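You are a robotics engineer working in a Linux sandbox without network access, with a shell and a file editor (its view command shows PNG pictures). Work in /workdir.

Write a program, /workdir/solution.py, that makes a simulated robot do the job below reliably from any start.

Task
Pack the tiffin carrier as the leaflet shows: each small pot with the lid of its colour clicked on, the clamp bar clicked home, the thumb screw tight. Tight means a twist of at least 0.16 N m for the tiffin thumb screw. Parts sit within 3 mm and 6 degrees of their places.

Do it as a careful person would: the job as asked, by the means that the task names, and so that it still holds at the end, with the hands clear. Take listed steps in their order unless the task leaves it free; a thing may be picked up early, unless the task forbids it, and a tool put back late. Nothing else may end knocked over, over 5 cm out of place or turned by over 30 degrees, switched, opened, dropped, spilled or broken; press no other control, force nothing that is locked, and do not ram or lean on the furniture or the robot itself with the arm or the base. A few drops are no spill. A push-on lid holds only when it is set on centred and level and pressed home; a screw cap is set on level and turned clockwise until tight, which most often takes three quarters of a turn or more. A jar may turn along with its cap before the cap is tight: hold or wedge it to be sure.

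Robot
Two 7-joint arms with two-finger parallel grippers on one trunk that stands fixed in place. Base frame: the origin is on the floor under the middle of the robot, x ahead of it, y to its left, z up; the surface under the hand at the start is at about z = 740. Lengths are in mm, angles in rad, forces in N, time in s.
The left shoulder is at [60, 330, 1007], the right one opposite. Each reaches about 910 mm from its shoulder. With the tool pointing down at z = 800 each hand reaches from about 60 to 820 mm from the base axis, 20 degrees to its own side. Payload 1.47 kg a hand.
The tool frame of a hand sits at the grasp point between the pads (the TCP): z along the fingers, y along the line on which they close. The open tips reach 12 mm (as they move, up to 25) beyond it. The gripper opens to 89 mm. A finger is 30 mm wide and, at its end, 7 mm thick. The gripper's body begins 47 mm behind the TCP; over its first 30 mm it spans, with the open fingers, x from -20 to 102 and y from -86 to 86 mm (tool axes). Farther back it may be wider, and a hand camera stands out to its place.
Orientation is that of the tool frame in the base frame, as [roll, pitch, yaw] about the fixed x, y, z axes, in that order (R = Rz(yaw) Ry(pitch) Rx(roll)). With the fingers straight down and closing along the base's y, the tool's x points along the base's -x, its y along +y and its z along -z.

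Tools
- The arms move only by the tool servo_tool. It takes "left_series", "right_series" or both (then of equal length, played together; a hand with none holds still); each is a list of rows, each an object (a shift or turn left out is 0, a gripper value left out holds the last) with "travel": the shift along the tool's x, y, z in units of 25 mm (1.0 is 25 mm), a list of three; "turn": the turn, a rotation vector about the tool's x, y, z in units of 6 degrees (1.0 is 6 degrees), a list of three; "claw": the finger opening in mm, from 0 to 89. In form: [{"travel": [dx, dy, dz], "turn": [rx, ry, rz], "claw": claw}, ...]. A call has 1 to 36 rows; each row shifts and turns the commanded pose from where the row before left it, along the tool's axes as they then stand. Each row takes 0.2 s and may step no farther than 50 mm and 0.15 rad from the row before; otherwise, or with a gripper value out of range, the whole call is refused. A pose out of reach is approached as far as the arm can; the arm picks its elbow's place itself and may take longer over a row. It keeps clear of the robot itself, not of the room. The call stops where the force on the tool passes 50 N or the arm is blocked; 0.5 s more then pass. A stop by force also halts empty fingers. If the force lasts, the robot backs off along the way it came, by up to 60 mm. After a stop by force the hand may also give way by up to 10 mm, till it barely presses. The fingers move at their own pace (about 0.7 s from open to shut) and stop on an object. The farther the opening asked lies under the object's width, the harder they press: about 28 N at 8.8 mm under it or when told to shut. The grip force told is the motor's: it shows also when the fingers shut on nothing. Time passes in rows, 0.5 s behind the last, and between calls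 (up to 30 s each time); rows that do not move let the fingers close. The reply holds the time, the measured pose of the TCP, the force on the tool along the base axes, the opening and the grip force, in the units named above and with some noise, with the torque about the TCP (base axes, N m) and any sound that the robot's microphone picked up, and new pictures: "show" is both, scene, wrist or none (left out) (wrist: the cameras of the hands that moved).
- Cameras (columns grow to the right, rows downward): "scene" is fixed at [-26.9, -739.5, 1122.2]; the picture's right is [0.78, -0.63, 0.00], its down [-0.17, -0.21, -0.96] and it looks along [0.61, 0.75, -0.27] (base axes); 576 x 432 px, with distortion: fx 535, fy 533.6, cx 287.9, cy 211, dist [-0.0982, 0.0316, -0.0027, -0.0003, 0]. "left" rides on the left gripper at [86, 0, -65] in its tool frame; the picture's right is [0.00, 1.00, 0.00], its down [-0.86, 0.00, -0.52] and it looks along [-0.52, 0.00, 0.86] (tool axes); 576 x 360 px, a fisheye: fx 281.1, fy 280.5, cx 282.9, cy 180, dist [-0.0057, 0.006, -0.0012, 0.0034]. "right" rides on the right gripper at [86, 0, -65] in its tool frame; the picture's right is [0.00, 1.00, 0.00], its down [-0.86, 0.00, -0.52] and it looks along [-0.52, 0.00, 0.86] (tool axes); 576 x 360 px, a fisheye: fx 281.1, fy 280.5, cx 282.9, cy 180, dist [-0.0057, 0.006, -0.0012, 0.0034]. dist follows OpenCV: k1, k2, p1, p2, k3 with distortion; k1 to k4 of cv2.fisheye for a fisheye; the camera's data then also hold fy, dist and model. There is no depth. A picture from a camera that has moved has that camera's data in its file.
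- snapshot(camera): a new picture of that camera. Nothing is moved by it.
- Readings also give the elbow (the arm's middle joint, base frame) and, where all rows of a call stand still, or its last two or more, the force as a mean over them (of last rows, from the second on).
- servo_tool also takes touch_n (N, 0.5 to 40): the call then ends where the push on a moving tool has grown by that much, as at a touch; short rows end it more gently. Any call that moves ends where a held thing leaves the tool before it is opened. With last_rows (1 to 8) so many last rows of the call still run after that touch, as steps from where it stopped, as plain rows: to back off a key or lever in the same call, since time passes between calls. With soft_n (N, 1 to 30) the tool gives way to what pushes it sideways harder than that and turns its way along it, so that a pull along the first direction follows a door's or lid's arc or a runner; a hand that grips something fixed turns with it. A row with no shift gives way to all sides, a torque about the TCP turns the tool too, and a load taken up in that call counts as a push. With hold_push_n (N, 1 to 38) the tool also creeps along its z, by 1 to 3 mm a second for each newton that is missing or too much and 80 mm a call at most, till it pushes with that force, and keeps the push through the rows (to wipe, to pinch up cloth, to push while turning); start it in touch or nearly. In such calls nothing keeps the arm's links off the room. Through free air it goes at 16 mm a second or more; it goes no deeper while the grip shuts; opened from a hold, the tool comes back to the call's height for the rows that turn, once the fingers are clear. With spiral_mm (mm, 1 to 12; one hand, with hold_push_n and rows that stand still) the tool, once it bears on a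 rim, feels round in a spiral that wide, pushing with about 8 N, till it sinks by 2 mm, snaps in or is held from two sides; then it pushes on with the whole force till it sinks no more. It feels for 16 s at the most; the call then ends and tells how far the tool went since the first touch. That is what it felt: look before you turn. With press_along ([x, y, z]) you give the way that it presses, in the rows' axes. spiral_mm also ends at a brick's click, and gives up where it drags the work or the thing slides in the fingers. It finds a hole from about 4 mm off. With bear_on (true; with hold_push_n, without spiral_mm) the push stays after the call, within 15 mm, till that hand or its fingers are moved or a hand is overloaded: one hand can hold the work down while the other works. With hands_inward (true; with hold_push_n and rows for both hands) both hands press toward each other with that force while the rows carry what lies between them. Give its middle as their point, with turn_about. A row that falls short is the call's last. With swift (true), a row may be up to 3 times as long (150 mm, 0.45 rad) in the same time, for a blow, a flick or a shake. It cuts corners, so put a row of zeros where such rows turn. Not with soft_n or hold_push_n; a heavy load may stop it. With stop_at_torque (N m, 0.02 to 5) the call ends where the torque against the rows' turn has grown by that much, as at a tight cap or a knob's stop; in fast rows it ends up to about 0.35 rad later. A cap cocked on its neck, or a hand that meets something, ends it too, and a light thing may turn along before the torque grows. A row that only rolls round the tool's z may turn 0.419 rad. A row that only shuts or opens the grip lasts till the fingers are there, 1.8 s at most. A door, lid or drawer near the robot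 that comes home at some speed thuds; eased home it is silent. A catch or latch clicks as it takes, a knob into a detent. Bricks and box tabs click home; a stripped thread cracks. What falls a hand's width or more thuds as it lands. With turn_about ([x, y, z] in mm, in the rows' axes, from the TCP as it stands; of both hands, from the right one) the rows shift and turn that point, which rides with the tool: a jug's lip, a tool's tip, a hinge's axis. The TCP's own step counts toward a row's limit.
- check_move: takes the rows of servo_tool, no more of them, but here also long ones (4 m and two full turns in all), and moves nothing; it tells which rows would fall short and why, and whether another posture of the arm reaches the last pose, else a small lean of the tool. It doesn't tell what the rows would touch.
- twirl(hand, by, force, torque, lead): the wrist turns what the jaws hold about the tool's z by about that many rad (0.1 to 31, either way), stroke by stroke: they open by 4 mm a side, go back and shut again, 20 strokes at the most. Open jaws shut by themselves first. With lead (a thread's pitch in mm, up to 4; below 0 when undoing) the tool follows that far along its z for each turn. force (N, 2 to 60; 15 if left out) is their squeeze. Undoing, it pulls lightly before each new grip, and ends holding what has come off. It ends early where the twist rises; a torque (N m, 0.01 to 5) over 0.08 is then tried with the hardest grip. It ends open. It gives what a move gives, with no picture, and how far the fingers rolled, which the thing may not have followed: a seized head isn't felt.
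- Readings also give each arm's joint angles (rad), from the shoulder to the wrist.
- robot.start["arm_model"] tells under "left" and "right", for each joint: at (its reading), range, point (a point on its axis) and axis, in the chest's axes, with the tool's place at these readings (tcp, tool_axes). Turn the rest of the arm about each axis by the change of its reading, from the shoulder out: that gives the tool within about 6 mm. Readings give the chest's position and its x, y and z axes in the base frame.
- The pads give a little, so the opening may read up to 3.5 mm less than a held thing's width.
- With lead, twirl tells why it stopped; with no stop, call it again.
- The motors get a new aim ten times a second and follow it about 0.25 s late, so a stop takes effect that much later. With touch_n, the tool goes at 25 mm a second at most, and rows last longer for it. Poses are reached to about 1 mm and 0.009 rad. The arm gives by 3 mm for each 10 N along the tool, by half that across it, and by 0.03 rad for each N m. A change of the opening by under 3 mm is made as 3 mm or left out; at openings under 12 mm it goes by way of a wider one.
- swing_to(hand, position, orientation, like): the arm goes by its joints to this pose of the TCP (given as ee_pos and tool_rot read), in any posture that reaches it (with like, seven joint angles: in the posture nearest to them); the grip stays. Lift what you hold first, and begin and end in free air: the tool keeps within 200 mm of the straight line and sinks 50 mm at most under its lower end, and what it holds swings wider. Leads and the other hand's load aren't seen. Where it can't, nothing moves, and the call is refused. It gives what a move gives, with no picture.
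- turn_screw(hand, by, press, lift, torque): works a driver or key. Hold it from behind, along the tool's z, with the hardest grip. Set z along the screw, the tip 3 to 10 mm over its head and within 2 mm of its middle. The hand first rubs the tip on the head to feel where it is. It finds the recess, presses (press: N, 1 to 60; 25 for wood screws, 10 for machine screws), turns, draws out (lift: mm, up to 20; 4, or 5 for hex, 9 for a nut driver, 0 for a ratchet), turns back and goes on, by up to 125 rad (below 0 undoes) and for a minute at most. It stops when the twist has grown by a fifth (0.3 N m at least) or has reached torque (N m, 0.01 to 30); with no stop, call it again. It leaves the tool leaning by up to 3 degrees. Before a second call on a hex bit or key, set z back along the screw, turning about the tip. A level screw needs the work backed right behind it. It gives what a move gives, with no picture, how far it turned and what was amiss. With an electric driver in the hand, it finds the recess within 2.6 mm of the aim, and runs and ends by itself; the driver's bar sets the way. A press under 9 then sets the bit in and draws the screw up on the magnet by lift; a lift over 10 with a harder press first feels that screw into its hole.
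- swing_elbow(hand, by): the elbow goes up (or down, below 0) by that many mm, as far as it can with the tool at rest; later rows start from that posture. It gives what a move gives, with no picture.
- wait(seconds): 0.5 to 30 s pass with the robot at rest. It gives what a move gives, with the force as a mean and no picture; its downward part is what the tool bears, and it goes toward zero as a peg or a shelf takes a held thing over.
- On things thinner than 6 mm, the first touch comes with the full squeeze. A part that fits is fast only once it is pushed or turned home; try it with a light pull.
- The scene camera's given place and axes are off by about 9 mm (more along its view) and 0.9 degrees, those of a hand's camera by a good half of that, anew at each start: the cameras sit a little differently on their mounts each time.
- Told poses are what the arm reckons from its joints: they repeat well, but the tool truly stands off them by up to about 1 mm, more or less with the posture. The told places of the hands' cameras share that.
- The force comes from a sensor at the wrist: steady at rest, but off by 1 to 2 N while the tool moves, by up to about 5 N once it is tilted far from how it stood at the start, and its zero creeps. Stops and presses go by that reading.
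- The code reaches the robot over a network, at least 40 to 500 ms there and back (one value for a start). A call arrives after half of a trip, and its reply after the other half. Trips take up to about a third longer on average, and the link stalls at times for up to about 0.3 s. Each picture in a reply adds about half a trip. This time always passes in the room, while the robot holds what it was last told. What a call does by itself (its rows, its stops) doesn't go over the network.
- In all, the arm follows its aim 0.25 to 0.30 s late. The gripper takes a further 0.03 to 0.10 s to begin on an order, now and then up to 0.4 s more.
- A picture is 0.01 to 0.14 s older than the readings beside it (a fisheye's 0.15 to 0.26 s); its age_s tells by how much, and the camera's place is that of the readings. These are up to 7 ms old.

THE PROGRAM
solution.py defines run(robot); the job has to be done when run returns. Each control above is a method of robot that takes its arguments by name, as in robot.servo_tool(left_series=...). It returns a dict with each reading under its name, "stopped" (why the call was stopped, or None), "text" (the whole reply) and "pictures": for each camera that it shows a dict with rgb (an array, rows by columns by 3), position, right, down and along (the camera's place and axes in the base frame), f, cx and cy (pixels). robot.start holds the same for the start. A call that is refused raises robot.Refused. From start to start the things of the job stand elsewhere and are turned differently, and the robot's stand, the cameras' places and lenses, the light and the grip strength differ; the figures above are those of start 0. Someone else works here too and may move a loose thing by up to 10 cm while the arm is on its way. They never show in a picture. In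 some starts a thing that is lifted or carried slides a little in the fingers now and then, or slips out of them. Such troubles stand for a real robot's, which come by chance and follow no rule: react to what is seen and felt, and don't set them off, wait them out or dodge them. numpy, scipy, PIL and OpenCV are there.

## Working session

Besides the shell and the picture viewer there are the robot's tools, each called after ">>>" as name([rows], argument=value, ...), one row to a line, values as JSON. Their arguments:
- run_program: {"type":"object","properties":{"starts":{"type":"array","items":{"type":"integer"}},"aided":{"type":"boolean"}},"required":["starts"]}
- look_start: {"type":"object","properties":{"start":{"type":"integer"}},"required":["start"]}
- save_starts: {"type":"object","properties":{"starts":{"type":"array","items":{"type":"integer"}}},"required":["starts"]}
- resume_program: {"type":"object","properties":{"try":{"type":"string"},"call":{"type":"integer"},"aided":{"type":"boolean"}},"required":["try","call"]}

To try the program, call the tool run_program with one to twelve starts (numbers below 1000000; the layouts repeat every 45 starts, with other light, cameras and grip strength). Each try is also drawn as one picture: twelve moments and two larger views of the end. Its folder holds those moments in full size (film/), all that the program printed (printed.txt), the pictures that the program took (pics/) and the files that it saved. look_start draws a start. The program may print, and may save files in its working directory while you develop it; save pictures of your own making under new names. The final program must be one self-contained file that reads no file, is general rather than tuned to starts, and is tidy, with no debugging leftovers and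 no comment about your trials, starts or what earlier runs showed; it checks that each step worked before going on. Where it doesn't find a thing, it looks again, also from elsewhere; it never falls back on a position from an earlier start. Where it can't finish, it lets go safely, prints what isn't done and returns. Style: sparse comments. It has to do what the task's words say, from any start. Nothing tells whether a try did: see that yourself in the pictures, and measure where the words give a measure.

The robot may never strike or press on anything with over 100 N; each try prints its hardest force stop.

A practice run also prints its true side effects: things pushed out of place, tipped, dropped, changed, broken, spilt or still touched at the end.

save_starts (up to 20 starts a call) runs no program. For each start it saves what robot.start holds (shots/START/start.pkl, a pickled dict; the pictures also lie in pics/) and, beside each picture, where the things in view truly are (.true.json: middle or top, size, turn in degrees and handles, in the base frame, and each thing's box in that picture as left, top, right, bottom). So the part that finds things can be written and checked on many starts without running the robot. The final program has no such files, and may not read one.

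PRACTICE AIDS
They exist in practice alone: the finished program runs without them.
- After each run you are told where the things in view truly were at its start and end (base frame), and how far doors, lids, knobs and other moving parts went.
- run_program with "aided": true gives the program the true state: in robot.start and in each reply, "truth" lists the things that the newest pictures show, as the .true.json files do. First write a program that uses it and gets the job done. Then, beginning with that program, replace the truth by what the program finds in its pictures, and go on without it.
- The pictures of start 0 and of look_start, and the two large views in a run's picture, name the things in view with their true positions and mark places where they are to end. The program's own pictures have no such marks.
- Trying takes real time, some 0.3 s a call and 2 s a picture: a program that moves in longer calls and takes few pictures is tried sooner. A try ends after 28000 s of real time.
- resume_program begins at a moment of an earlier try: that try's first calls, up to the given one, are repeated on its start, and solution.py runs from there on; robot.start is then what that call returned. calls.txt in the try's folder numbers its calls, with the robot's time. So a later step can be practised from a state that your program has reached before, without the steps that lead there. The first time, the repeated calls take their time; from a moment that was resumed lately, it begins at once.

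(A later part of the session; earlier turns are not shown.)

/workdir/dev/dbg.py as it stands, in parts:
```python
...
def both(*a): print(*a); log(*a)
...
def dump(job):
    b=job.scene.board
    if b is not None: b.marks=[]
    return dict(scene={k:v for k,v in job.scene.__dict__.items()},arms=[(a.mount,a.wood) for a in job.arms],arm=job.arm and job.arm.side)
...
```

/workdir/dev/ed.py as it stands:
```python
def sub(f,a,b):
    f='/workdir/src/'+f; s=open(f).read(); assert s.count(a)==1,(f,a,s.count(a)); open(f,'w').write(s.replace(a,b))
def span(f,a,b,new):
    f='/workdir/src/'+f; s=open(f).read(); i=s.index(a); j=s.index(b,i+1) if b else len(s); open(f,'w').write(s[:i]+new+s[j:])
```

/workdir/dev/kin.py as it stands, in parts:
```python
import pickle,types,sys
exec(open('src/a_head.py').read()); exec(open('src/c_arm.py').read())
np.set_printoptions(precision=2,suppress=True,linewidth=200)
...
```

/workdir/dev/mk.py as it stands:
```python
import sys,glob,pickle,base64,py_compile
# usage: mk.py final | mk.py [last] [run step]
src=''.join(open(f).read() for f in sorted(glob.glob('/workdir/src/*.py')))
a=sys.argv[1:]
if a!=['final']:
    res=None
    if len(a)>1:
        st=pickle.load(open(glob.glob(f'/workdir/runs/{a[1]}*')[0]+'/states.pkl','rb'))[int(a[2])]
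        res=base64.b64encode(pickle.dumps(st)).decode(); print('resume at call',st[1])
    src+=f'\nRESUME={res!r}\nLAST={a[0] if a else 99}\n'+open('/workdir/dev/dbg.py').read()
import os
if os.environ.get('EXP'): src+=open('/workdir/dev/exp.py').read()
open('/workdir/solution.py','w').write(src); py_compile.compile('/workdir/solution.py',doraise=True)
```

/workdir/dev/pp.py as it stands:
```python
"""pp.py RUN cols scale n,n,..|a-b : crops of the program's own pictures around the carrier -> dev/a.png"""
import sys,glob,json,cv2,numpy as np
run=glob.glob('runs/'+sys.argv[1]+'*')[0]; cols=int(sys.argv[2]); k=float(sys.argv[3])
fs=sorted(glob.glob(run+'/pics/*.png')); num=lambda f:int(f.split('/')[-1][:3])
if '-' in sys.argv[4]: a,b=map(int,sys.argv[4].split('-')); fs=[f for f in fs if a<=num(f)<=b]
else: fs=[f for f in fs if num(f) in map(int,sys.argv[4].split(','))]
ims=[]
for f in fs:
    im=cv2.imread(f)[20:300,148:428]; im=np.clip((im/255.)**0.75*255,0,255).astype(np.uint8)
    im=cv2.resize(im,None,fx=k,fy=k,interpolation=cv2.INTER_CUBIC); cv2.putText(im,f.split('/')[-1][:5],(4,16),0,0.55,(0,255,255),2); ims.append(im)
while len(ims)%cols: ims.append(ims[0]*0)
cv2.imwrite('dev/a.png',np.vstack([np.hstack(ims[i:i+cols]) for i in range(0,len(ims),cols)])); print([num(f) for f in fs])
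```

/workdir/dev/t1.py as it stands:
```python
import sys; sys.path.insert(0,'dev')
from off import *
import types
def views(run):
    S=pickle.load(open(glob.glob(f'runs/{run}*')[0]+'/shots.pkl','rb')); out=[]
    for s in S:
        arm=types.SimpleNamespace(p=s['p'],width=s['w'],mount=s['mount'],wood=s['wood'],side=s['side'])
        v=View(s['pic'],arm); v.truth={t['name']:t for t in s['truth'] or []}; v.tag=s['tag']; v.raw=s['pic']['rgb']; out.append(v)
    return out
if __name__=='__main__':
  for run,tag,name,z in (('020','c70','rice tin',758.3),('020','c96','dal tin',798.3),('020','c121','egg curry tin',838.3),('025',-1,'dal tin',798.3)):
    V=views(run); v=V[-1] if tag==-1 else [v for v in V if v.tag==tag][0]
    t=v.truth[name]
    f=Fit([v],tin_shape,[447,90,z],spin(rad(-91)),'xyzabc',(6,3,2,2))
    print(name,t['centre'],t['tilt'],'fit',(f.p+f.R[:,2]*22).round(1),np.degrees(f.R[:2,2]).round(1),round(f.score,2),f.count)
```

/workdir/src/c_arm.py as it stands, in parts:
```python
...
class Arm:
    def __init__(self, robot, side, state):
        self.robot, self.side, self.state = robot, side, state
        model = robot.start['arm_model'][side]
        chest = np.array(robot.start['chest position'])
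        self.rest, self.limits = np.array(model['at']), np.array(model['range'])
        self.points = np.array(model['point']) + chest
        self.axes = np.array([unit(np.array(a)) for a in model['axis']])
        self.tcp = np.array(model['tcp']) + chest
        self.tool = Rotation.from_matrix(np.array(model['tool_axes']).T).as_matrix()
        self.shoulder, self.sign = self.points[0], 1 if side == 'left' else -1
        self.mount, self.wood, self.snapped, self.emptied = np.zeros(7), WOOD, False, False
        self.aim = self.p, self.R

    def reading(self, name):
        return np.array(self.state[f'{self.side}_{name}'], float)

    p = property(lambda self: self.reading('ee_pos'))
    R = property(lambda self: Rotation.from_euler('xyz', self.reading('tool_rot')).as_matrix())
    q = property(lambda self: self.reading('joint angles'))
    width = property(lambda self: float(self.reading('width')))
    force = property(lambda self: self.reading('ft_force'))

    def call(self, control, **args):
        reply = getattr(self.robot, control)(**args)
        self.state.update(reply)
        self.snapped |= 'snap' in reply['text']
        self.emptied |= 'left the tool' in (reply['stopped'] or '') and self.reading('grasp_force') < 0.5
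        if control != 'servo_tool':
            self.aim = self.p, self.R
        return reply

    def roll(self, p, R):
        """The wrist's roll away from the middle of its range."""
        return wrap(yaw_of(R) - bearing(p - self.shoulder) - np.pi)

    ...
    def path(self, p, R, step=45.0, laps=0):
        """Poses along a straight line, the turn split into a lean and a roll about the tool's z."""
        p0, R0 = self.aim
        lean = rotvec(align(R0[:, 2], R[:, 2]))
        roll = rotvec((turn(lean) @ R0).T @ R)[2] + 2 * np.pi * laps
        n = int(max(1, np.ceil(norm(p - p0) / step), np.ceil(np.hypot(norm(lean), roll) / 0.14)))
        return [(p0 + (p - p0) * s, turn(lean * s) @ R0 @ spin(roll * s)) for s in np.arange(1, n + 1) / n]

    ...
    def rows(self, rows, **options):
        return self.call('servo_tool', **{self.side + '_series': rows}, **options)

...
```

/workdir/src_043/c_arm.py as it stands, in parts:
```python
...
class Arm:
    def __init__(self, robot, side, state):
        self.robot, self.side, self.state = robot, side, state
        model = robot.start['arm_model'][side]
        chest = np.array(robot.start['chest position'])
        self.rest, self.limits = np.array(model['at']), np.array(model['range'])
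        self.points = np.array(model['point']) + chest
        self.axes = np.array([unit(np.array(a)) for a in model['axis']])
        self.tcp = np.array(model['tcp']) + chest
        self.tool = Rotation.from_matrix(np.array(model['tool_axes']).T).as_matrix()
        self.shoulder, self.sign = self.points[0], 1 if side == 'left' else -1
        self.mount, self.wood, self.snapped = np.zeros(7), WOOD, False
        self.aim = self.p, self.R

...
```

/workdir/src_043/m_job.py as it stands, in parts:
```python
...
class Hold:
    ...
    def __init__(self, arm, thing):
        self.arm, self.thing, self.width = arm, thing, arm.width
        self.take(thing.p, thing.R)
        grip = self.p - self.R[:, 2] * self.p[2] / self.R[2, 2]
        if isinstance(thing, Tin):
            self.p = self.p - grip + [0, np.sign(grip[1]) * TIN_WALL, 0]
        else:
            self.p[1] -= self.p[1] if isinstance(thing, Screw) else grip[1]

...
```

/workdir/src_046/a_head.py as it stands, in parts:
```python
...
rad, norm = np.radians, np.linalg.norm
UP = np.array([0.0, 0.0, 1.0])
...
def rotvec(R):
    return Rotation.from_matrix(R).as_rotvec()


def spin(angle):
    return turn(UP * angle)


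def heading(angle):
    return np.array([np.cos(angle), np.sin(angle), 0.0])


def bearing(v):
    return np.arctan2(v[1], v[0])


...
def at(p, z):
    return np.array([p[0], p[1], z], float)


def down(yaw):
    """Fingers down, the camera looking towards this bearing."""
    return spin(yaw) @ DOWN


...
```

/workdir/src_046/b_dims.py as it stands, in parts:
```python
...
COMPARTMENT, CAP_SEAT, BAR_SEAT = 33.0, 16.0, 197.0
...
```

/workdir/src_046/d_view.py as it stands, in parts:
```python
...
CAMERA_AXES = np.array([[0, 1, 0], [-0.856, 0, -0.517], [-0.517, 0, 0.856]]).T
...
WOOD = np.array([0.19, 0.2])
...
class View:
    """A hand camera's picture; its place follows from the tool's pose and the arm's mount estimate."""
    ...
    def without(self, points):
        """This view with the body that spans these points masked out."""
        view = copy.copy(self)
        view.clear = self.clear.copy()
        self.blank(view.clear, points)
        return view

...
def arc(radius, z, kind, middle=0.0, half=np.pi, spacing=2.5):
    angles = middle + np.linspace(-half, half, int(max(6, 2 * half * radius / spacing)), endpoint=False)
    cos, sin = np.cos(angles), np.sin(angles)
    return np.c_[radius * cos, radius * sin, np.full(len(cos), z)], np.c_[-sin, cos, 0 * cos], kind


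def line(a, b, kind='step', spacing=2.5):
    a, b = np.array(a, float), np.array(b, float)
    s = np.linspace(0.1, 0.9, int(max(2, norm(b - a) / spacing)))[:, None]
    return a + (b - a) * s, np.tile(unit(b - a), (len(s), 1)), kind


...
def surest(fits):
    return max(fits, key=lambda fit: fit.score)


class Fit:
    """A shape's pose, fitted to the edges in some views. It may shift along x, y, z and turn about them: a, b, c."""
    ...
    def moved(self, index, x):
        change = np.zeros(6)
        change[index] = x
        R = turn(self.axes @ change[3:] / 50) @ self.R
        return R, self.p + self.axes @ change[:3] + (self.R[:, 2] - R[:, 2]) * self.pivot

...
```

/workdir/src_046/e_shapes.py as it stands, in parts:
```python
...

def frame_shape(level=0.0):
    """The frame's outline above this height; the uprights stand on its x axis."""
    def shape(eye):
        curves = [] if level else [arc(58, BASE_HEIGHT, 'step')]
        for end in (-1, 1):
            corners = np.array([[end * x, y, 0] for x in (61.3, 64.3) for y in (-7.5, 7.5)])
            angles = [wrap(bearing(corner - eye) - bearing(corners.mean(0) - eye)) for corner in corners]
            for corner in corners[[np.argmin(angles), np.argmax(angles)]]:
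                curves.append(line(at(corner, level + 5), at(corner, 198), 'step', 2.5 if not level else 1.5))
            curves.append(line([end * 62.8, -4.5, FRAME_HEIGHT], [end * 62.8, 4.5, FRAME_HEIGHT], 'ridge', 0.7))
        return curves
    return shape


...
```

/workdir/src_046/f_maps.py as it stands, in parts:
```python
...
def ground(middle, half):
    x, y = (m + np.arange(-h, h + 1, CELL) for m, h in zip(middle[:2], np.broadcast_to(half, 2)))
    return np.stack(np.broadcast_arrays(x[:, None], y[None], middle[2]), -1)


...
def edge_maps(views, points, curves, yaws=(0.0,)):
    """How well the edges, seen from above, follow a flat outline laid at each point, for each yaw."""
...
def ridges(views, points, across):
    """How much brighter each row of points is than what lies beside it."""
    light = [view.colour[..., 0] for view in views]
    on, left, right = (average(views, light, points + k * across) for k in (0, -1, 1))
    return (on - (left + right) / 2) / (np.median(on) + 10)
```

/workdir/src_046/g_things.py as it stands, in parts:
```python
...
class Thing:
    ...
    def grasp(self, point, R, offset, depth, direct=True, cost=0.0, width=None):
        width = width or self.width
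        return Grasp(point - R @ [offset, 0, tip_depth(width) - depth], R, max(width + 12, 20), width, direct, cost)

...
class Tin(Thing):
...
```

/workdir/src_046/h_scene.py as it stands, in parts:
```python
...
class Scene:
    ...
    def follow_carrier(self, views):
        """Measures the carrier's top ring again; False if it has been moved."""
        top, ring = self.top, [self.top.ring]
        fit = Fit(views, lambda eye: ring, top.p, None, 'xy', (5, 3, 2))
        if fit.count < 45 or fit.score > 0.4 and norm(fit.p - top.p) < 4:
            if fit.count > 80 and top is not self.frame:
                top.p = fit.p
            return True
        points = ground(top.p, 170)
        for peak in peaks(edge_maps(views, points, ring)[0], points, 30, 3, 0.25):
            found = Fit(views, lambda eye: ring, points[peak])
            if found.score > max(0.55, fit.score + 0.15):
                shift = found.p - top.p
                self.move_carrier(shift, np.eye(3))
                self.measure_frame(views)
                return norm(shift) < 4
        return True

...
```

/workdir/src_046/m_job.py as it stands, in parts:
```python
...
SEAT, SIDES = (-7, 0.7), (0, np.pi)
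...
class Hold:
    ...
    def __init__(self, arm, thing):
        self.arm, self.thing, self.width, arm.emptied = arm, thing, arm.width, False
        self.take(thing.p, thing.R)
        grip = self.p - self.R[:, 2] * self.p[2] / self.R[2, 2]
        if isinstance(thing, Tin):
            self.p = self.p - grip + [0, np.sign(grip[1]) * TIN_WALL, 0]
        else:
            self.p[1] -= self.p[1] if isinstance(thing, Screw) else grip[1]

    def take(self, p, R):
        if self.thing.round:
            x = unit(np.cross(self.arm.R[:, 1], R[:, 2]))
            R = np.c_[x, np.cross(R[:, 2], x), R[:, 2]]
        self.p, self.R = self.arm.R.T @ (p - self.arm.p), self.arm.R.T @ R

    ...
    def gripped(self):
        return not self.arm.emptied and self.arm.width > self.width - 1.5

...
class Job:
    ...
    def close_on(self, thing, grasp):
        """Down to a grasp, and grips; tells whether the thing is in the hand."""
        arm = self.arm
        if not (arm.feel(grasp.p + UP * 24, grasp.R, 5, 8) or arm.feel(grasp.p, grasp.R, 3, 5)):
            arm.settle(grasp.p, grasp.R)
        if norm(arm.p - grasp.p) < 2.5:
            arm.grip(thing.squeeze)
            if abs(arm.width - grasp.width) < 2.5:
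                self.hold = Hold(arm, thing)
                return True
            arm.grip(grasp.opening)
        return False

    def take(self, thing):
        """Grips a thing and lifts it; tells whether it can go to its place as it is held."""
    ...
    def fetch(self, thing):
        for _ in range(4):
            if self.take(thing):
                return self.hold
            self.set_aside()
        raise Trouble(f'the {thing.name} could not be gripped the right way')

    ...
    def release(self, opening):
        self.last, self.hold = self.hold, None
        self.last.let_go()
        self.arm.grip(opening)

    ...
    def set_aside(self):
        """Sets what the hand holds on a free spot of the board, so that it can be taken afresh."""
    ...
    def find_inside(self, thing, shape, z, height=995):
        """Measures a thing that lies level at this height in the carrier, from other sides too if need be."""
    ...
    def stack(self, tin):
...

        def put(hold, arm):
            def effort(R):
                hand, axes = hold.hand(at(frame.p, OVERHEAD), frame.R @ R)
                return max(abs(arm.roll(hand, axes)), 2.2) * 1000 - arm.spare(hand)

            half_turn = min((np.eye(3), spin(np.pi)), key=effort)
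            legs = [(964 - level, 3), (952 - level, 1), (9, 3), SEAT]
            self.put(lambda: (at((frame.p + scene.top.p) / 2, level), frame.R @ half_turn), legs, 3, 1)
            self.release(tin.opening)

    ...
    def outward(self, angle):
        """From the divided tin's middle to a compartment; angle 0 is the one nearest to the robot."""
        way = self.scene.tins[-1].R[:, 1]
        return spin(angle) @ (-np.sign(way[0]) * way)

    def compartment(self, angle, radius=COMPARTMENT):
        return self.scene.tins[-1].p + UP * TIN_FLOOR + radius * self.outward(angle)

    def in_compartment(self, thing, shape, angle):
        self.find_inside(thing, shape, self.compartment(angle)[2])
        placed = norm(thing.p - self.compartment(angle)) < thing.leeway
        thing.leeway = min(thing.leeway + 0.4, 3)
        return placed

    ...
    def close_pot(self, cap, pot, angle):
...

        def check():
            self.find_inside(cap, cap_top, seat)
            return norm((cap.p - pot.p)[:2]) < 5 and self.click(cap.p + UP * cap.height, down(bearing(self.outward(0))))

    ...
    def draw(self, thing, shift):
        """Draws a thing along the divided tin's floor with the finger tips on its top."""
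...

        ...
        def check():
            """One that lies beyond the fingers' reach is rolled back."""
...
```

```bash
cd /workdir && cat > dev/exp.py <<'EOF'

def experiment(job,lid):
    rng=np.random.default_rng(1)
    for k in range(18):
        i=k//9; t=job.scene.laddoos[i]; angle=SIDES[i]+np.pi/2; u=job.outward(angle); v=np.cross(UP,u)
        job.find_inside(t,laddoo_shape,job.compartment(angle)[2]); p0=t.p-job.compartment(angle)
        goal=np.zeros(3) if norm(p0)>1.8 else 2.8*heading(rng.uniform(0,6.28))
        off=goal-p0
        job.draw(t,1.6*off)
        job.find_inside(t,laddoo_shape,job.compartment(angle)[2]); p1=t.p-job.compartment(angle)
        f=lambda p:'%.1f,%.1f'%(p@u,p@v)
        both('X',i,'from',f(p0),'goal',f(goal),'to',f(p1),'gain %.2f miss %.1f'%((p1-p0)@off/(off@off),norm(p1-goal)))
Job.set_lid=experiment
EOF
EXP=1 python3 dev/mk.py 14 047_start22 13
```

```text
resume at call 322
```

>>> resume_program(try="047_start22", call=322, aided=true)

```text
start 22: the program ran to its end; ended at 868 s after 184 calls; force stops 0; side effects: none; picture: runs/048_start22/film.png
truly, at the start (base frame, mm): rice tin middle [573.0, 381.0, 774.0], turned -179.0 degrees; dal tin middle [610.0, 586.0, 774.0], turned 75.0 degrees; egg curry tin middle [447.0, 525.0, 774.0], turned -5.0 degrees; divided tin middle [420.0, 365.0, 774.0], turned -90.0 degrees; chutney pot middle [460.0, -54.0, 764.0], turned 166.0 degrees; laddoo middle [364.0, -14.0, 768.0], turned -2.0 degrees; pickle pot middle [371.0, 140.0, 764.0], turned -178.0 degrees; laddoo middle [345.0, -138.0, 768.0], turned -162.0 degrees; tiffin lid middle [585.0, 10.0, 765.0], turned -90.0 degrees; chutney pot lid middle [393.0, 216.0, 758.0], turned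 136.0 degrees; pickle pot lid middle [354.0, -226.0, 758.0], turned 76.0 degrees; tiffin clamp bar middle [585.0, -155.0, 770.0], turned -90.0 degrees; tiffin thumb screw middle [409.0, 54.0, 767.0], turned -170.0 degrees; tiffin frame middle [550.0, 190.0, 856.0], turned -90.0 degrees; tiffin parts board middle [500.0, 190.0, 757.0], turned -90.0 degrees
truly, at the end (base frame, mm): rice tin middle [552.0, 191.0, 780.0], turned -91.0 degrees; dal tin middle [552.0, 191.0, 820.0], turned 89.0 degrees; egg curry tin middle [552.0, 191.0, 860.0], turned 89.0 degrees; divided tin middle [552.0, 191.0, 900.0], turned -91.0 degrees; laddoo middle [552.0, 226.0, 899.0], turned -51.0 degrees; pickle pot middle [518.0, 191.0, 895.0], turned -158.0 degrees; laddoo middle [553.0, 156.0, 899.0], turned 160.0 degrees; tiffin lid middle [585.0, 10.0, 765.0], turned -90.0 degrees; chutney pot lid middle [585.0, 190.0, 904.0], turned 175.0 degrees; pickle pot lid middle [518.0, 191.0, 904.0], turned 116.0 degrees; tiffin clamp bar middle [585.0, -155.0, 770.0], turned -90.0 degrees; tiffin thumb screw middle [409.0, 56.0, 767.0], turned 100.0 degrees; tiffin parts board middle [500.0, 190.0, 757.0], turned -90.0 degrees; tiffin frame middle [552.0, 191.0, 856.0], turned -91.0 degrees
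X 0 from 1.5,0.9 goal 0.2,-2.8 to 1.4,0.6 gain 0.07 miss 3.6
X 0 from 1.5,0.7 goal 0.9,2.7 to 1.6,0.7 gain 0.00 miss 2.1
X 0 from 1.6,0.7 goal 0.0,0.0 to 1.7,0.8 gain -0.02 miss 1.9
X 0 from 1.6,0.9 goal 0.0,0.0 to 1.8,0.8 gain -0.08 miss 2.0
X 0 from 1.8,0.8 goal 0.0,0.0 to 1.7,0.8 gain 0.03 miss 1.9
X 0 from 1.8,0.8 goal 0.0,0.0 to 1.7,0.8 gain 0.03 miss 1.9
X 0 from 1.8,0.8 goal 0.0,0.0 to 1.8,0.8 gain -0.01 miss 2.0
X 0 from 1.8,0.8 goal 0.0,0.0 to 1.7,0.8 gain 0.05 miss 1.9
X 0 from 1.7,0.8 goal 0.0,0.0 to 1.8,0.8 gain -0.01 miss 1.9
X 1 from 0.7,0.9 goal 2.2,-1.7 to 0.9,0.6 gain 0.13 miss 2.6
X 1 from 0.9,0.6 goal -0.9,-2.7 to 1.1,0.5 gain 0.00 miss 3.7
X 1 from 1.3,0.6 goal 2.6,1.1 to 1.2,0.4 gain -0.11 miss 1.5
X 1 from 1.3,0.4 goal 1.3,2.5 to 1.3,0.7 gain 0.12 miss 1.8
X 1 from 1.3,0.7 goal -2.5,-1.3 to 1.5,0.7 gain -0.02 miss 4.4
X 1 from 1.4,0.7 goal 1.5,2.4 to 1.5,0.8 gain 0.07 miss 1.6
X 1 from 1.4,0.8 goal -0.9,2.7 to 1.5,0.9 gain 0.01 miss 2.9
X 1 from 1.5,0.8 goal 0.5,-2.8 to 1.6,0.6 gain 0.06 miss 3.5
X 1 from 1.7,0.7 goal 0.0,0.0 to 1.9,0.7 gain -0.09 miss 2.0
steps done 14 calls 506 shots 36 385s
```

```bash
cd /workdir && cat runs/046_start22/pics/325_left.json | head -c 900; echo; sed -n 1,12p dev/off.py; cat > dev/inner.py <<'EOF'
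"""inner.py RUN MOUNTRUN n,n,..: pots and laddoos relative to the divided tin, from a try's own pictures"""
import sys,json; sys.path.insert(0,'dev')
from t1 import *
def load(run,n,arms):
    f=glob.glob(f'{run}/pics/{n:03d}_*.png')[0]; d=json.load(open(f[:-3]+'json')); d['rgb']=cv2.imread(f)[...,::-1]
    told=np.array([d[k] for k in('right','down','along')]).T; R=told@CAMERA_AXES.T
    m,w=arms['right' in f.split('/')[-1]]
    return View(d,types.SimpleNamespace(p=np.array(d['position'])-R@np.array([86,0,-65.]),width=70.,mount=m,wood=w))
def measure(v,guess):
    pts=ground(at(guess,878.3),40); m=edge_maps([v],pts,[Tin.ring])[0]
    tin=Fit([v],tin_rim,pts[np.unravel_index(m.argmax(),m.shape)],None,'xy',(6,3,2))
    light=[v.colour[...,0]]; yaws=rad(np.arange(-12,12.1,.25)); sc=[]
    for y in yaws:
        ways=np.array([heading(y+rad(a)) for a in (45,135,225,315)])
        sc.append(ridges([v],tin.p+UP*17+ways[:,None]*np.arange(6,45)[:,None],3.5*np.roll(ways,1,0)[:,None]).sum())
    yaw=yaws[np.argmax(sc)]; R=spin(yaw); out='tin %s %.2f yaw %.1f'%(tin.p[:2].round(1),tin.score,np.degrees(yaw))
    for name,shape,d,z in(('red',cap_top,(-33,0),21),('green',cap_top,(33,0),21),('L-',laddoo_shape,(0,-33),5),('L+',laddoo_shape,(0,33),5)):
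        p=tin.p+R@[*d,z]; f=surest(Fit([v],shape,p,None,'xy',r) for r in((6,3,2),(16,8,4,2)))
        if f.score>0.4: e=(f.p-p)@R; out+=' | %s %.1f,%.1f (%.1f)'%(name,e[0],e[1],norm(e[:2]))
    return out
if __name__=='__main__':
    run=glob.glob('runs/'+sys.argv[1]+'*')[0]; st=pickle.load(open(glob.glob('runs/'+sys.argv[2]+'*')[0]+'/states.pkl','rb'))[1][2]
    for n in map(int,sys.argv[3].split(',')): print(n,measure(load(run,n,st['arms']),st['things']['frame'][0]))
EOF
timeout 200 python3 dev/inner.py 046_start22 047_start22 303,325,346,349,366,369,386,389; python3 dev/pp.py 046_start24 6 0.9 330-470
```

```text
{"position": [593.1, 189.1, 1059.5], "right": [-0.0015, -1.0, 0.0007], "down": [-0.8566, 0.0017, 0.516], "along": [-0.516, 0.0002, -0.8566], "f": 281.1, "cx": 282.9, "cy": 180.0, "fy": 280.5, "dist": [-0.0057, 0.006, -0.0012, 0.0034], "model": "fisheye", "age_s": 0.211}
import pickle,sys,types,glob,time
for f in sorted(glob.glob('src/*.py')):
    if f<'src/m': exec(open(f).read())
sys.path.insert(0,'dev'); from show import sheet
np.set_printoptions(precision=2,suppress=True,linewidth=200)
RUNS={int(p.split('start')[1]):p for p in glob.glob('runs/018_*')+glob.glob('runs/019_*')}
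class FakeArm:
    def __init__(s,side): s.mount=np.zeros(7); s.wood=WOOD; s.side=side
def load(path):
    arms={s:FakeArm(s) for s in('left','right')}
    S=pickle.load(open(path+'/shots.pkl','rb')); V=[]; T={}
    for s in S:
303 tin [516.9 149.5] 0.12 yaw -4.5
325 tin [561.8 171.5] 0.08 yaw -4.0
346 tin [513.9 149. ] 0.13 yaw -7.3
349 tin [513.6 148.3] 0.12 yaw 9.8 | green 0.8,5.4 (5.4) | L- -0.6,-2.2 (2.3) | L+ 2.1,6.6 (6.9)
366 tin [510.5 151. ] 0.13 yaw 2.5 | L+ 0.2,3.5 (3.5)
369 tin [509.8 151.9] 0.14 yaw 0.8
386 tin [510.7 149.6] 0.14 yaw 4.5 | L+ 0.5,4.6 (4.6)
389 tin [509.8 150.7] 0.14 yaw 2.2 | L+ 0.1,3.3 (3.3)
[330, 349, 357, 359, 368, 371, 373, 375, 378, 380, 382, 384, 392, 397, 404, 408, 410, 412, 421, 429, 432, 440, 442, 450, 453, 456, 458, 465]
```

View /workdir/dev/a.png

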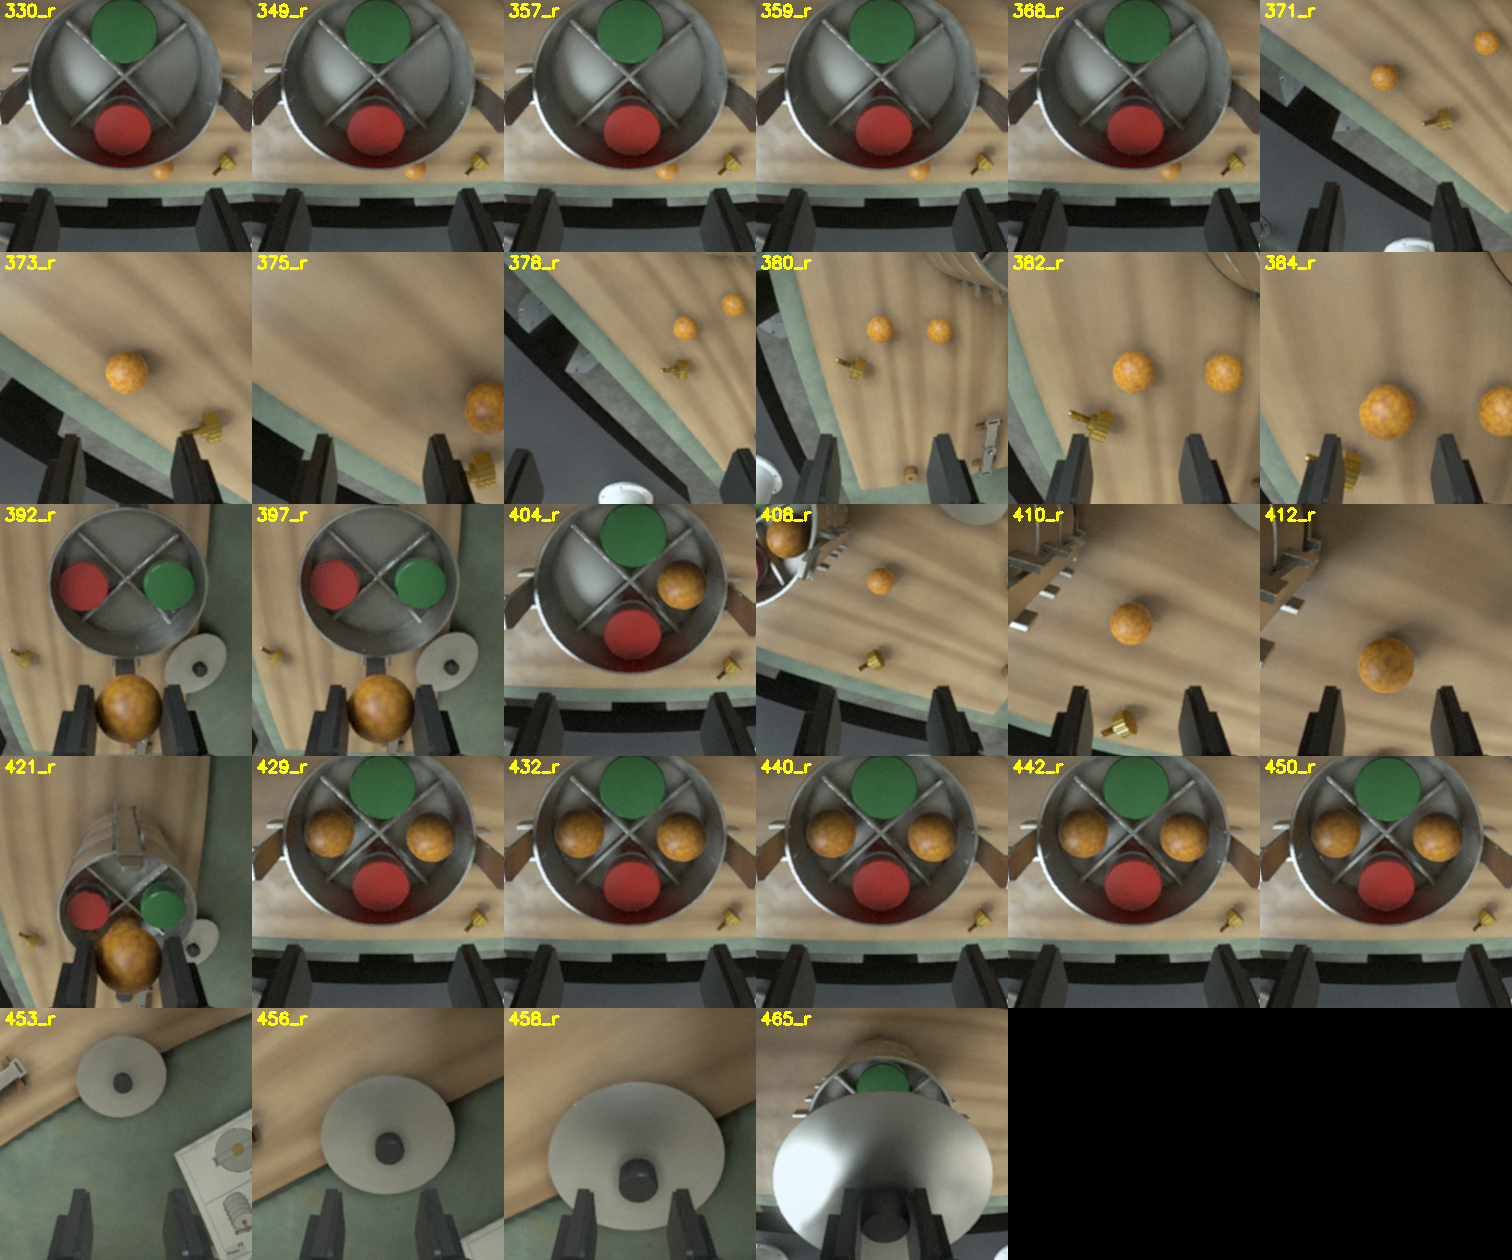

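```bash
cd /workdir && sed -i 's/at(guess,878.3),40)/at(guess,878.3),100)/' dev/inner.py && timeout 200 python3 dev/inner.py 046_start22 047_start22 303,325,346,349,366,369,386,389; echo; timeout 200 python3 dev/inner.py 046_start24 047_start24 368,404,429,432,440,442,450; python3 dev/pp.py 046_start20 8 0.65 300-480
```

```text
303 tin [546.4 190. ] 0.73 yaw -3.2 | red 0.2,-0.4 (0.4) | green -0.0,-0.2 (0.2)
325 tin [546.8 188.4] 0.73 yaw -3.0 | red 0.1,0.4 (0.4) | green 0.4,0.8 (0.9) | L- 0.2,-2.5 (2.5)
346 tin [546.6 188.3] 0.67 yaw -3.0 | red 0.1,0.4 (0.4) | green 0.5,0.3 (0.6) | L- -1.4,-3.0 (3.3)
349 tin [546.6 188.3] 0.71 yaw -3.2 | red 0.5,0.8 (0.9) | green 0.5,0.5 (0.7) | L- -1.3,-2.8 (3.1)
366 tin [546.7 187.8] 0.60 yaw -3.5 | red 0.0,0.5 (0.5) | green 0.4,0.2 (0.4) | L- -0.8,-3.9 (4.0)
369 tin [546.5 187.7] 0.69 yaw -3.5 | red -0.1,0.4 (0.4) | green 0.4,0.3 (0.5) | L- -0.9,-3.9 (4.0)
386 tin [546.2 187.4] 0.72 yaw -3.2 | red 0.3,0.8 (0.8) | green -0.0,-0.1 (0.1) | L- -1.6,-3.3 (3.7)
389 tin [546.3 187.4] 0.69 yaw -3.2 | red 0.1,0.6 (0.6) | green 0.1,-0.1 (0.2) | L- -1.5,-3.3 (3.7)

368 tin [500.7  40.4] 0.51 yaw -0.5 | red -0.3,-0.2 (0.3) | green 0.3,-0.5 (0.6)
404 tin [500.9  39.9] 0.53 yaw 0.0 | red -0.2,-0.3 (0.4) | green 0.4,-0.2 (0.4) | L- 0.0,-0.7 (0.7)
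429 tin [501.   39.8] 0.52 yaw -1.8 | red -0.3,-1.2 (1.3) | green 0.4,0.7 (0.8) | L- 0.7,-1.0 (1.2) | L+ 1.3,1.2 (1.8)
432 tin [500.9  39.7] 0.53 yaw -2.0 | red -0.2,-1.3 (1.3) | green 0.4,0.9 (1.0) | L- 1.0,-0.8 (1.2) | L+ 1.2,1.3 (1.8)
440 tin [501.   39.7] 0.53 yaw -2.0 | red 0.3,-0.0 (0.3) | green 0.4,0.9 (1.0) | L- 0.9,-0.8 (1.2) | L+ 1.2,1.3 (1.7)
442 tin [501.   39.7] 0.52 yaw -2.0 | red 0.8,0.0 (0.8) | green 0.4,0.8 (0.9) | L- 0.9,-0.8 (1.2) | L+ 1.2,1.3 (1.8)
450 tin [501.   39.9] 0.54 yaw -2.2 | red 0.2,0.0 (0.2) | green -1.0,1.8 (2.1) | L- 1.1,-0.7 (1.4) | L+ 1.0,1.4 (1.7)
[307, 310, 312, 322, 330, 348, 351, 359, 362, 364, 366, 377, 384, 387, 389, 392, 406, 408, 411, 418, 425, 428, 430, 434, 436, 438, 445, 458, 460, 464, 466, 468]
```

View /workdir/dev/a.png

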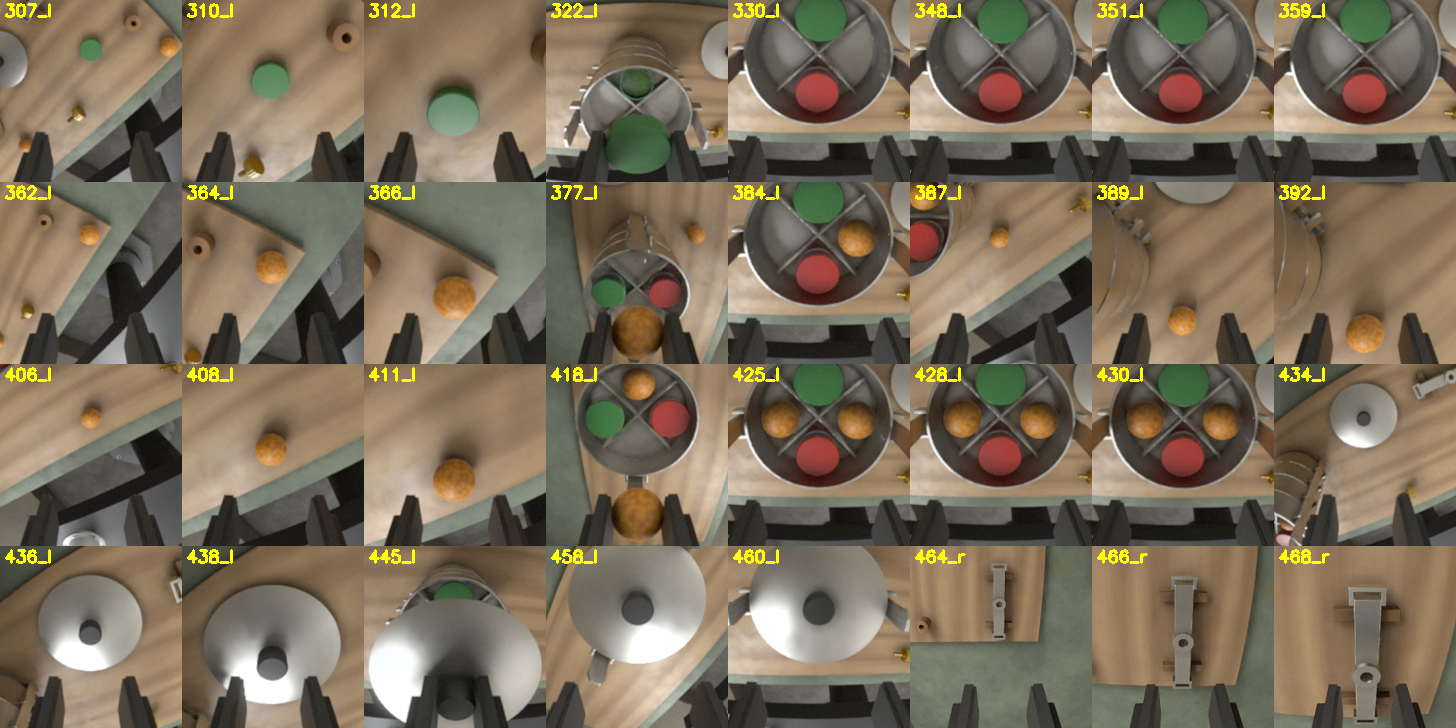

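```bash
cd /workdir && cat > dev/dv0.py <<'EOF'
import pickle,glob,sys,numpy as np
out=[]
for run in sorted(r for a in sys.argv[1:] for r in glob.glob('runs/'+a+'*')):
    S=pickle.load(open(run+'/shots.pkl','rb')); keep=[]
    for s in S:
        T={t['name']:t for t in s['truth'] or []}; t=T.get('divided tin')
        if not t or not 895<t['centre'][2]<903: continue
        if 'tiffin lid' in T and T['tiffin lid']['centre'][2]>900: continue
        if np.linalg.norm(s['p'][:2]-t['centre'][:2])>70 or s['p'][2]<980: continue
        s['run']=run[5:]; keep.append(s)
    empty=[s for s in keep if s['w']>60]; held=[s for s in keep if s['w']<=60]
    out+=empty[1::2]+held[::2]
pickle.dump(out,open('dev/divided.pkl','wb')); print(len(out))
EOF
timeout 500 python3 dev/dv0.py 039_start6 039_start49 043 045 047
cat > dev/dv1.py <<'EOF'
import sys; sys.path.insert(0,'dev')
from t1 import *
S=pickle.load(open('dev/divided.pkl','rb')); rng=np.random.default_rng(0)
def cross(a,b,z,sp): return [line(at(a*heading(w),z),at(b*heading(w),z),'ridge',sp) for w in rad([45,135,225,315])]
shapes={'rim':(lambda e:[Tin.ring],'xy'),'both17':(lambda e:[Tin.ring]+cross(0,50,17,1.2),'xyc'),'both16':(lambda e:[Tin.ring]+cross(0,50,16,1.2),'xyc'),
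 'both17s':(lambda e:[Tin.ring]+cross(0,45,17,.6),'xyc'),'cross':(lambda e:cross(0,50,17,1.2),'xyc')}
E={k:[] for k in shapes}; Y={k:[] for k in shapes}; SC={k:[] for k in shapes}; W=[]
for s in S:
    if s['w']<=60: continue
    v=View(s['pic'],types.SimpleNamespace(p=s['p'],width=s['w'],mount=s['mount'],wood=s['wood']))
    t=[t for t in s['truth'] if t['name']=='divided tin'][0]; tp=at(t['centre'],878.3); R0=spin(rad(t['yaw']))
    items=[]
    for x in s['truth']:
        if x['name'] in('laddoo','pickle pot lid','chutney pot lid') and 895<x['centre'][2]<906:
            sh,z=(laddoo_shape,883.3) if x['name']=='laddoo' else (cap_top,899.3)
            f=Fit([v],sh,at(x['centre'],z),None,'xy',(6,3,2))
            if f.score>.4: items.append((x['name']=='laddoo',(f.p-x['centre'])[:2]))
    d=at(rng.normal(0,1,2),0); dy=rng.normal(0,.03)
    for k,(sh,free) in shapes.items():
        f=Fit([v],sh,tp+d,spin(dy)@R0,free,(5,3,2)); SC[k].append(f.score)
        Y[k].append(np.degrees(rotvec(f.R@R0.T)[2]))
        for l,e in items: E[k].append([l,*(e-(f.p-tp)[:2])])
for k in shapes:
    e=np.array(E[k],float); l=e[:,0]>0
    print(k,'score %.2f min %.2f'%(np.mean(SC[k]),np.min(SC[k])),'yaw %.2f sd %.2f max %.1f'%(np.mean(Y[k]),np.std(Y[k]),np.abs(Y[k]).max()),'laddoo',l.sum(),e[l,1:].mean(0),e[l,1:].std(0),'caps',e[~l,1:].mean(0),e[~l,1:].std(0),'max',np.abs(e[:,1:]).max(0))
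EOF
timeout 300 python3 dev/dv1.py
```

```text
214
rim score 0.85 min 0.50 yaw -0.05 sd 1.58 max 5.1 laddoo 87 [-0.19  0.04] [0.46 0.55] caps [0.31 0.  ] [0.64 0.48] max [1.94 1.44]
both17 score 0.88 min 0.60 yaw -0.01 sd 0.31 max 0.7 laddoo 87 [-0.12 -0.04] [0.44 0.51] caps [ 0.38 -0.08] [0.62 0.43] max [1.91 1.33]
both16 score 0.87 min 0.58 yaw -0.04 sd 0.31 max 0.8 laddoo 87 [ 0.07 -0.01] [0.44 0.52] caps [ 0.58 -0.05] [0.62 0.43] max [2.12 1.31]
both17s score 0.89 min 0.66 yaw 0.01 sd 0.32 max 1.0 laddoo 87 [-0.1  -0.06] [0.44 0.52] caps [ 0.41 -0.1 ] [0.61 0.43] max [1.89 1.28]
cross score 0.93 min 0.75 yaw 0.01 sd 0.31 max 0.8 laddoo 87 [-0.05 -0.1 ] [0.44 0.53] caps [ 0.48 -0.15] [0.61 0.44] max [1.9  1.34]
```

```bash
cd /workdir && cat > /tmp/e5.py <<'EOF'
import sys; sys.path.insert(0,'/workdir/dev')
from ed import *
sub('c_arm.py',"self.mount, self.wood, self.snapped, self.emptied = np.zeros(7), WOOD, False, False","self.mount, self.wood, self.snapped = np.zeros(7), WOOD, False")
sub('c_arm.py',"""        self.emptied |= 'left the tool' in (reply['stopped'] or '') and self.reading('grasp_force') < 0.5
""","")
sub('c_arm.py',"""    force = property(lambda self: self.reading('ft_force'))
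""","""    force = property(lambda self: self.reading('ft_force'))
    squeezing = property(lambda self: self.reading('grasp_force') > 0.35)
""")
sub('m_job.py',"self.arm, self.thing, self.width, arm.emptied = arm, thing, arm.width, False","self.arm, self.thing, self.width = arm, thing, arm.width")
sub('m_job.py',"return not self.arm.emptied and self.arm.width > self.width - 1.5","return self.arm.squeezing and self.arm.width > self.width - 1.5")
sub('m_job.py',"if abs(arm.width - grasp.width) < 2.5:","if arm.squeezing and abs(arm.width - grasp.width) < 2.5:")
sub('m_job.py',"thing.leeway = min(thing.leeway + 0.4, 3)","thing.leeway = min(thing.leeway + 0.15, 2.8)")
span('m_job.py',"""        def put(hold, arm):
            if abs(hold.p[0]) > 2:""","""        def check():
            \"\"\"One that lies beyond""",'''        def way():
            yaws = bearing(self.outward(angle)) + np.array([0, np.pi])
            return spin(min(yaws, key=lambda yaw: abs(self.arm.roll(self.compartment(angle), down(yaw)))))

        def beyond(R):
            """How much farther out than the fingers' middle it would lie."""
            return (R @ self.hold.R.T @ self.hold.p) @ self.outward(angle)

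        def put(hold, arm):
            if not -2 < beyond(way()) < 1.2:
                self.set_aside()
                self.fetch(laddoo)
            R, legs = way(), [(50, 3), (8, 2), (1.5, 0.7)]
            self.put(lambda: (self.compartment(angle, np.clip(COMPARTMENT, 33.2 + beyond(R), 34 + beyond(R))), R),
                     legs, 2, 5)
            self.release(laddoo.opening)

''')
sub('e_shapes.py',"""def frame_shape(level=0.0):""","""def dividers():
    return [line(UP * 17, at(50 * heading(angle), 17), 'ridge', 1.2) for angle in rad([45, 135, 225, 315])]


def frame_shape(level=0.0):""")
sub('h_scene.py','''        """Measures the carrier's top ring again; False if it has been moved."""
        top, ring = self.top, [self.top.ring]
        fit = Fit(views, lambda eye: ring, top.p, None, 'xy', (5, 3, 2))
''','''        """Measures the carrier's top again; False if it has been moved."""
        top, ring = self.top, [self.top.ring]
        curves, free = (ring + dividers(), 'xyc') if top is self.tins[-1] else (ring, 'xy')
        fit = Fit(views, lambda eye: curves, top.p, top.R, free, (5, 3, 2))
''')
sub('h_scene.py',"                top.p = fit.p\n","                top.take(fit)\n")
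EOF
python3 /tmp/e5.py; awk 'length>120{print FILENAME": "FNR}' src/*.py; sed -n '/def set_laddoo/,/self.pack(laddoo/p' src/m_job.py
cat > dev/dv2.py <<'EOF'
import sys; sys.path.insert(0,'dev')
from t1 import *
S=pickle.load(open('dev/divided.pkl','rb')); rng=np.random.default_rng(0); rows=[]
for s in S:
    if s['w']>60: continue
    v=View(s['pic'],types.SimpleNamespace(p=s['p'],width=s['w'],mount=s['mount'],wood=s['wood']))
    t=[t for t in s['truth'] if t['name']=='divided tin'][0]; tp=at(t['centre'],878.3); R0=spin(rad(t['yaw']))
    held=[x for x in s['truth'] if x['centre'][2]>980]
    if not held: continue
    x=held[0]; r,h={'tiffin lid':(61,14),'laddoo':(19,17)}.get(x['name'],(22,7) if 'lid' in x['name'] else (19,13))
    v=v.without(np.vstack([x['centre']+arc(r,z,'step')[0] for z in(-h,h)]))
    d=at(rng.normal(0,.7,2),0); R=spin(rng.normal(0,.02))@R0
    a=Fit([v],lambda e:[Tin.ring],tp+d,R,'xy',(5,3,2)); b=Fit([v],lambda e:[Tin.ring]+dividers(),tp+d,R,'xyc',(5,3,2))
    rows.append((x['name'],a.count,a.score,*(a.p-tp)[:2],b.count,b.score,*(b.p-tp)[:2],np.degrees(rotvec(b.R@R0.T)[2])))
for n in sorted({r[0] for r in rows}):
    a=np.array([r[1:] for r in rows if r[0]==n]); print(n,len(a),'\n  mean',a.mean(0),'\n  sd',a.std(0),'\n  min',a.min(0),'\n  max',a.max(0))
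EOF
timeout 300 python3 dev/dv2.py
```

```text
    def set_laddoo(self, laddoo, angle):
        """The fingers only fit in at one place between the pots' lids and the wall, and stay clear of the dividers."""
        def way():
            yaws = bearing(self.outward(angle)) + np.array([0, np.pi])
            return spin(min(yaws, key=lambda yaw: abs(self.arm.roll(self.compartment(angle), down(yaw)))))

        def beyond(R):
            """How much farther out than the fingers' middle it would lie."""
            return (R @ self.hold.R.T @ self.hold.p) @ self.outward(angle)

        def put(hold, arm):
            if not -2 < beyond(way()) < 1.2:
                self.set_aside()
                self.fetch(laddoo)
            R, legs = way(), [(50, 3), (8, 2), (1.5, 0.7)]
            self.put(lambda: (self.compartment(angle, np.clip(COMPARTMENT, 33.2 + beyond(R), 34 + beyond(R))), R),
                     legs, 2, 5)
            self.release(laddoo.opening)

        def check():
            """One that lies beyond the fingers' reach is rolled back."""
            for _ in range(5):
                placed = self.in_compartment(laddoo, laddoo_shape, angle)
                off = self.compartment(angle) - laddoo.p
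                if not 4.2 < norm(off) < 16:
                    break
                self.draw(laddoo, 1.6 * off)
            return placed

        self.pack(laddoo, put, check)
laddoo 25 
  mean [124.8    0.91   0.19  -0.4  280.92   0.81   0.05  -0.19  -0.17] 
  sd [13.41  0.07  0.56  0.5  34.91  0.09  0.59  0.52  1.08] 
  min [ 89.     0.73  -1.08  -1.51 175.     0.65  -1.2   -1.32  -4.93] 
  max [138.     0.99   1.32   0.53 305.     0.95   1.2    0.7    0.87]
pickle pot 23 
  mean [132.87   0.85  -0.21  -0.14 296.7    0.91  -0.39  -0.08  -0.02] 
  sd [6.13 0.09 0.57 0.42 5.98 0.06 0.6  0.46 0.27] 
  min [126.     0.67  -1.11  -1.03 290.     0.79  -1.38  -1.2   -0.51] 
  max [144.     0.99   0.85   0.51 308.     0.99   0.82   0.96   0.47]
pickle pot lid 22 
  mean [135.32   0.85  -0.21  -0.14 299.32   0.89  -0.27  -0.08  -0.03] 
  sd [6.5  0.08 0.65 0.42 6.37 0.07 0.68 0.44 0.28] 
  min [126.     0.61  -1.61  -1.23 290.     0.7   -1.79  -1.21  -0.52] 
  max [144.     0.97   0.82   0.59 308.     0.99   0.87   0.66   0.42]
```

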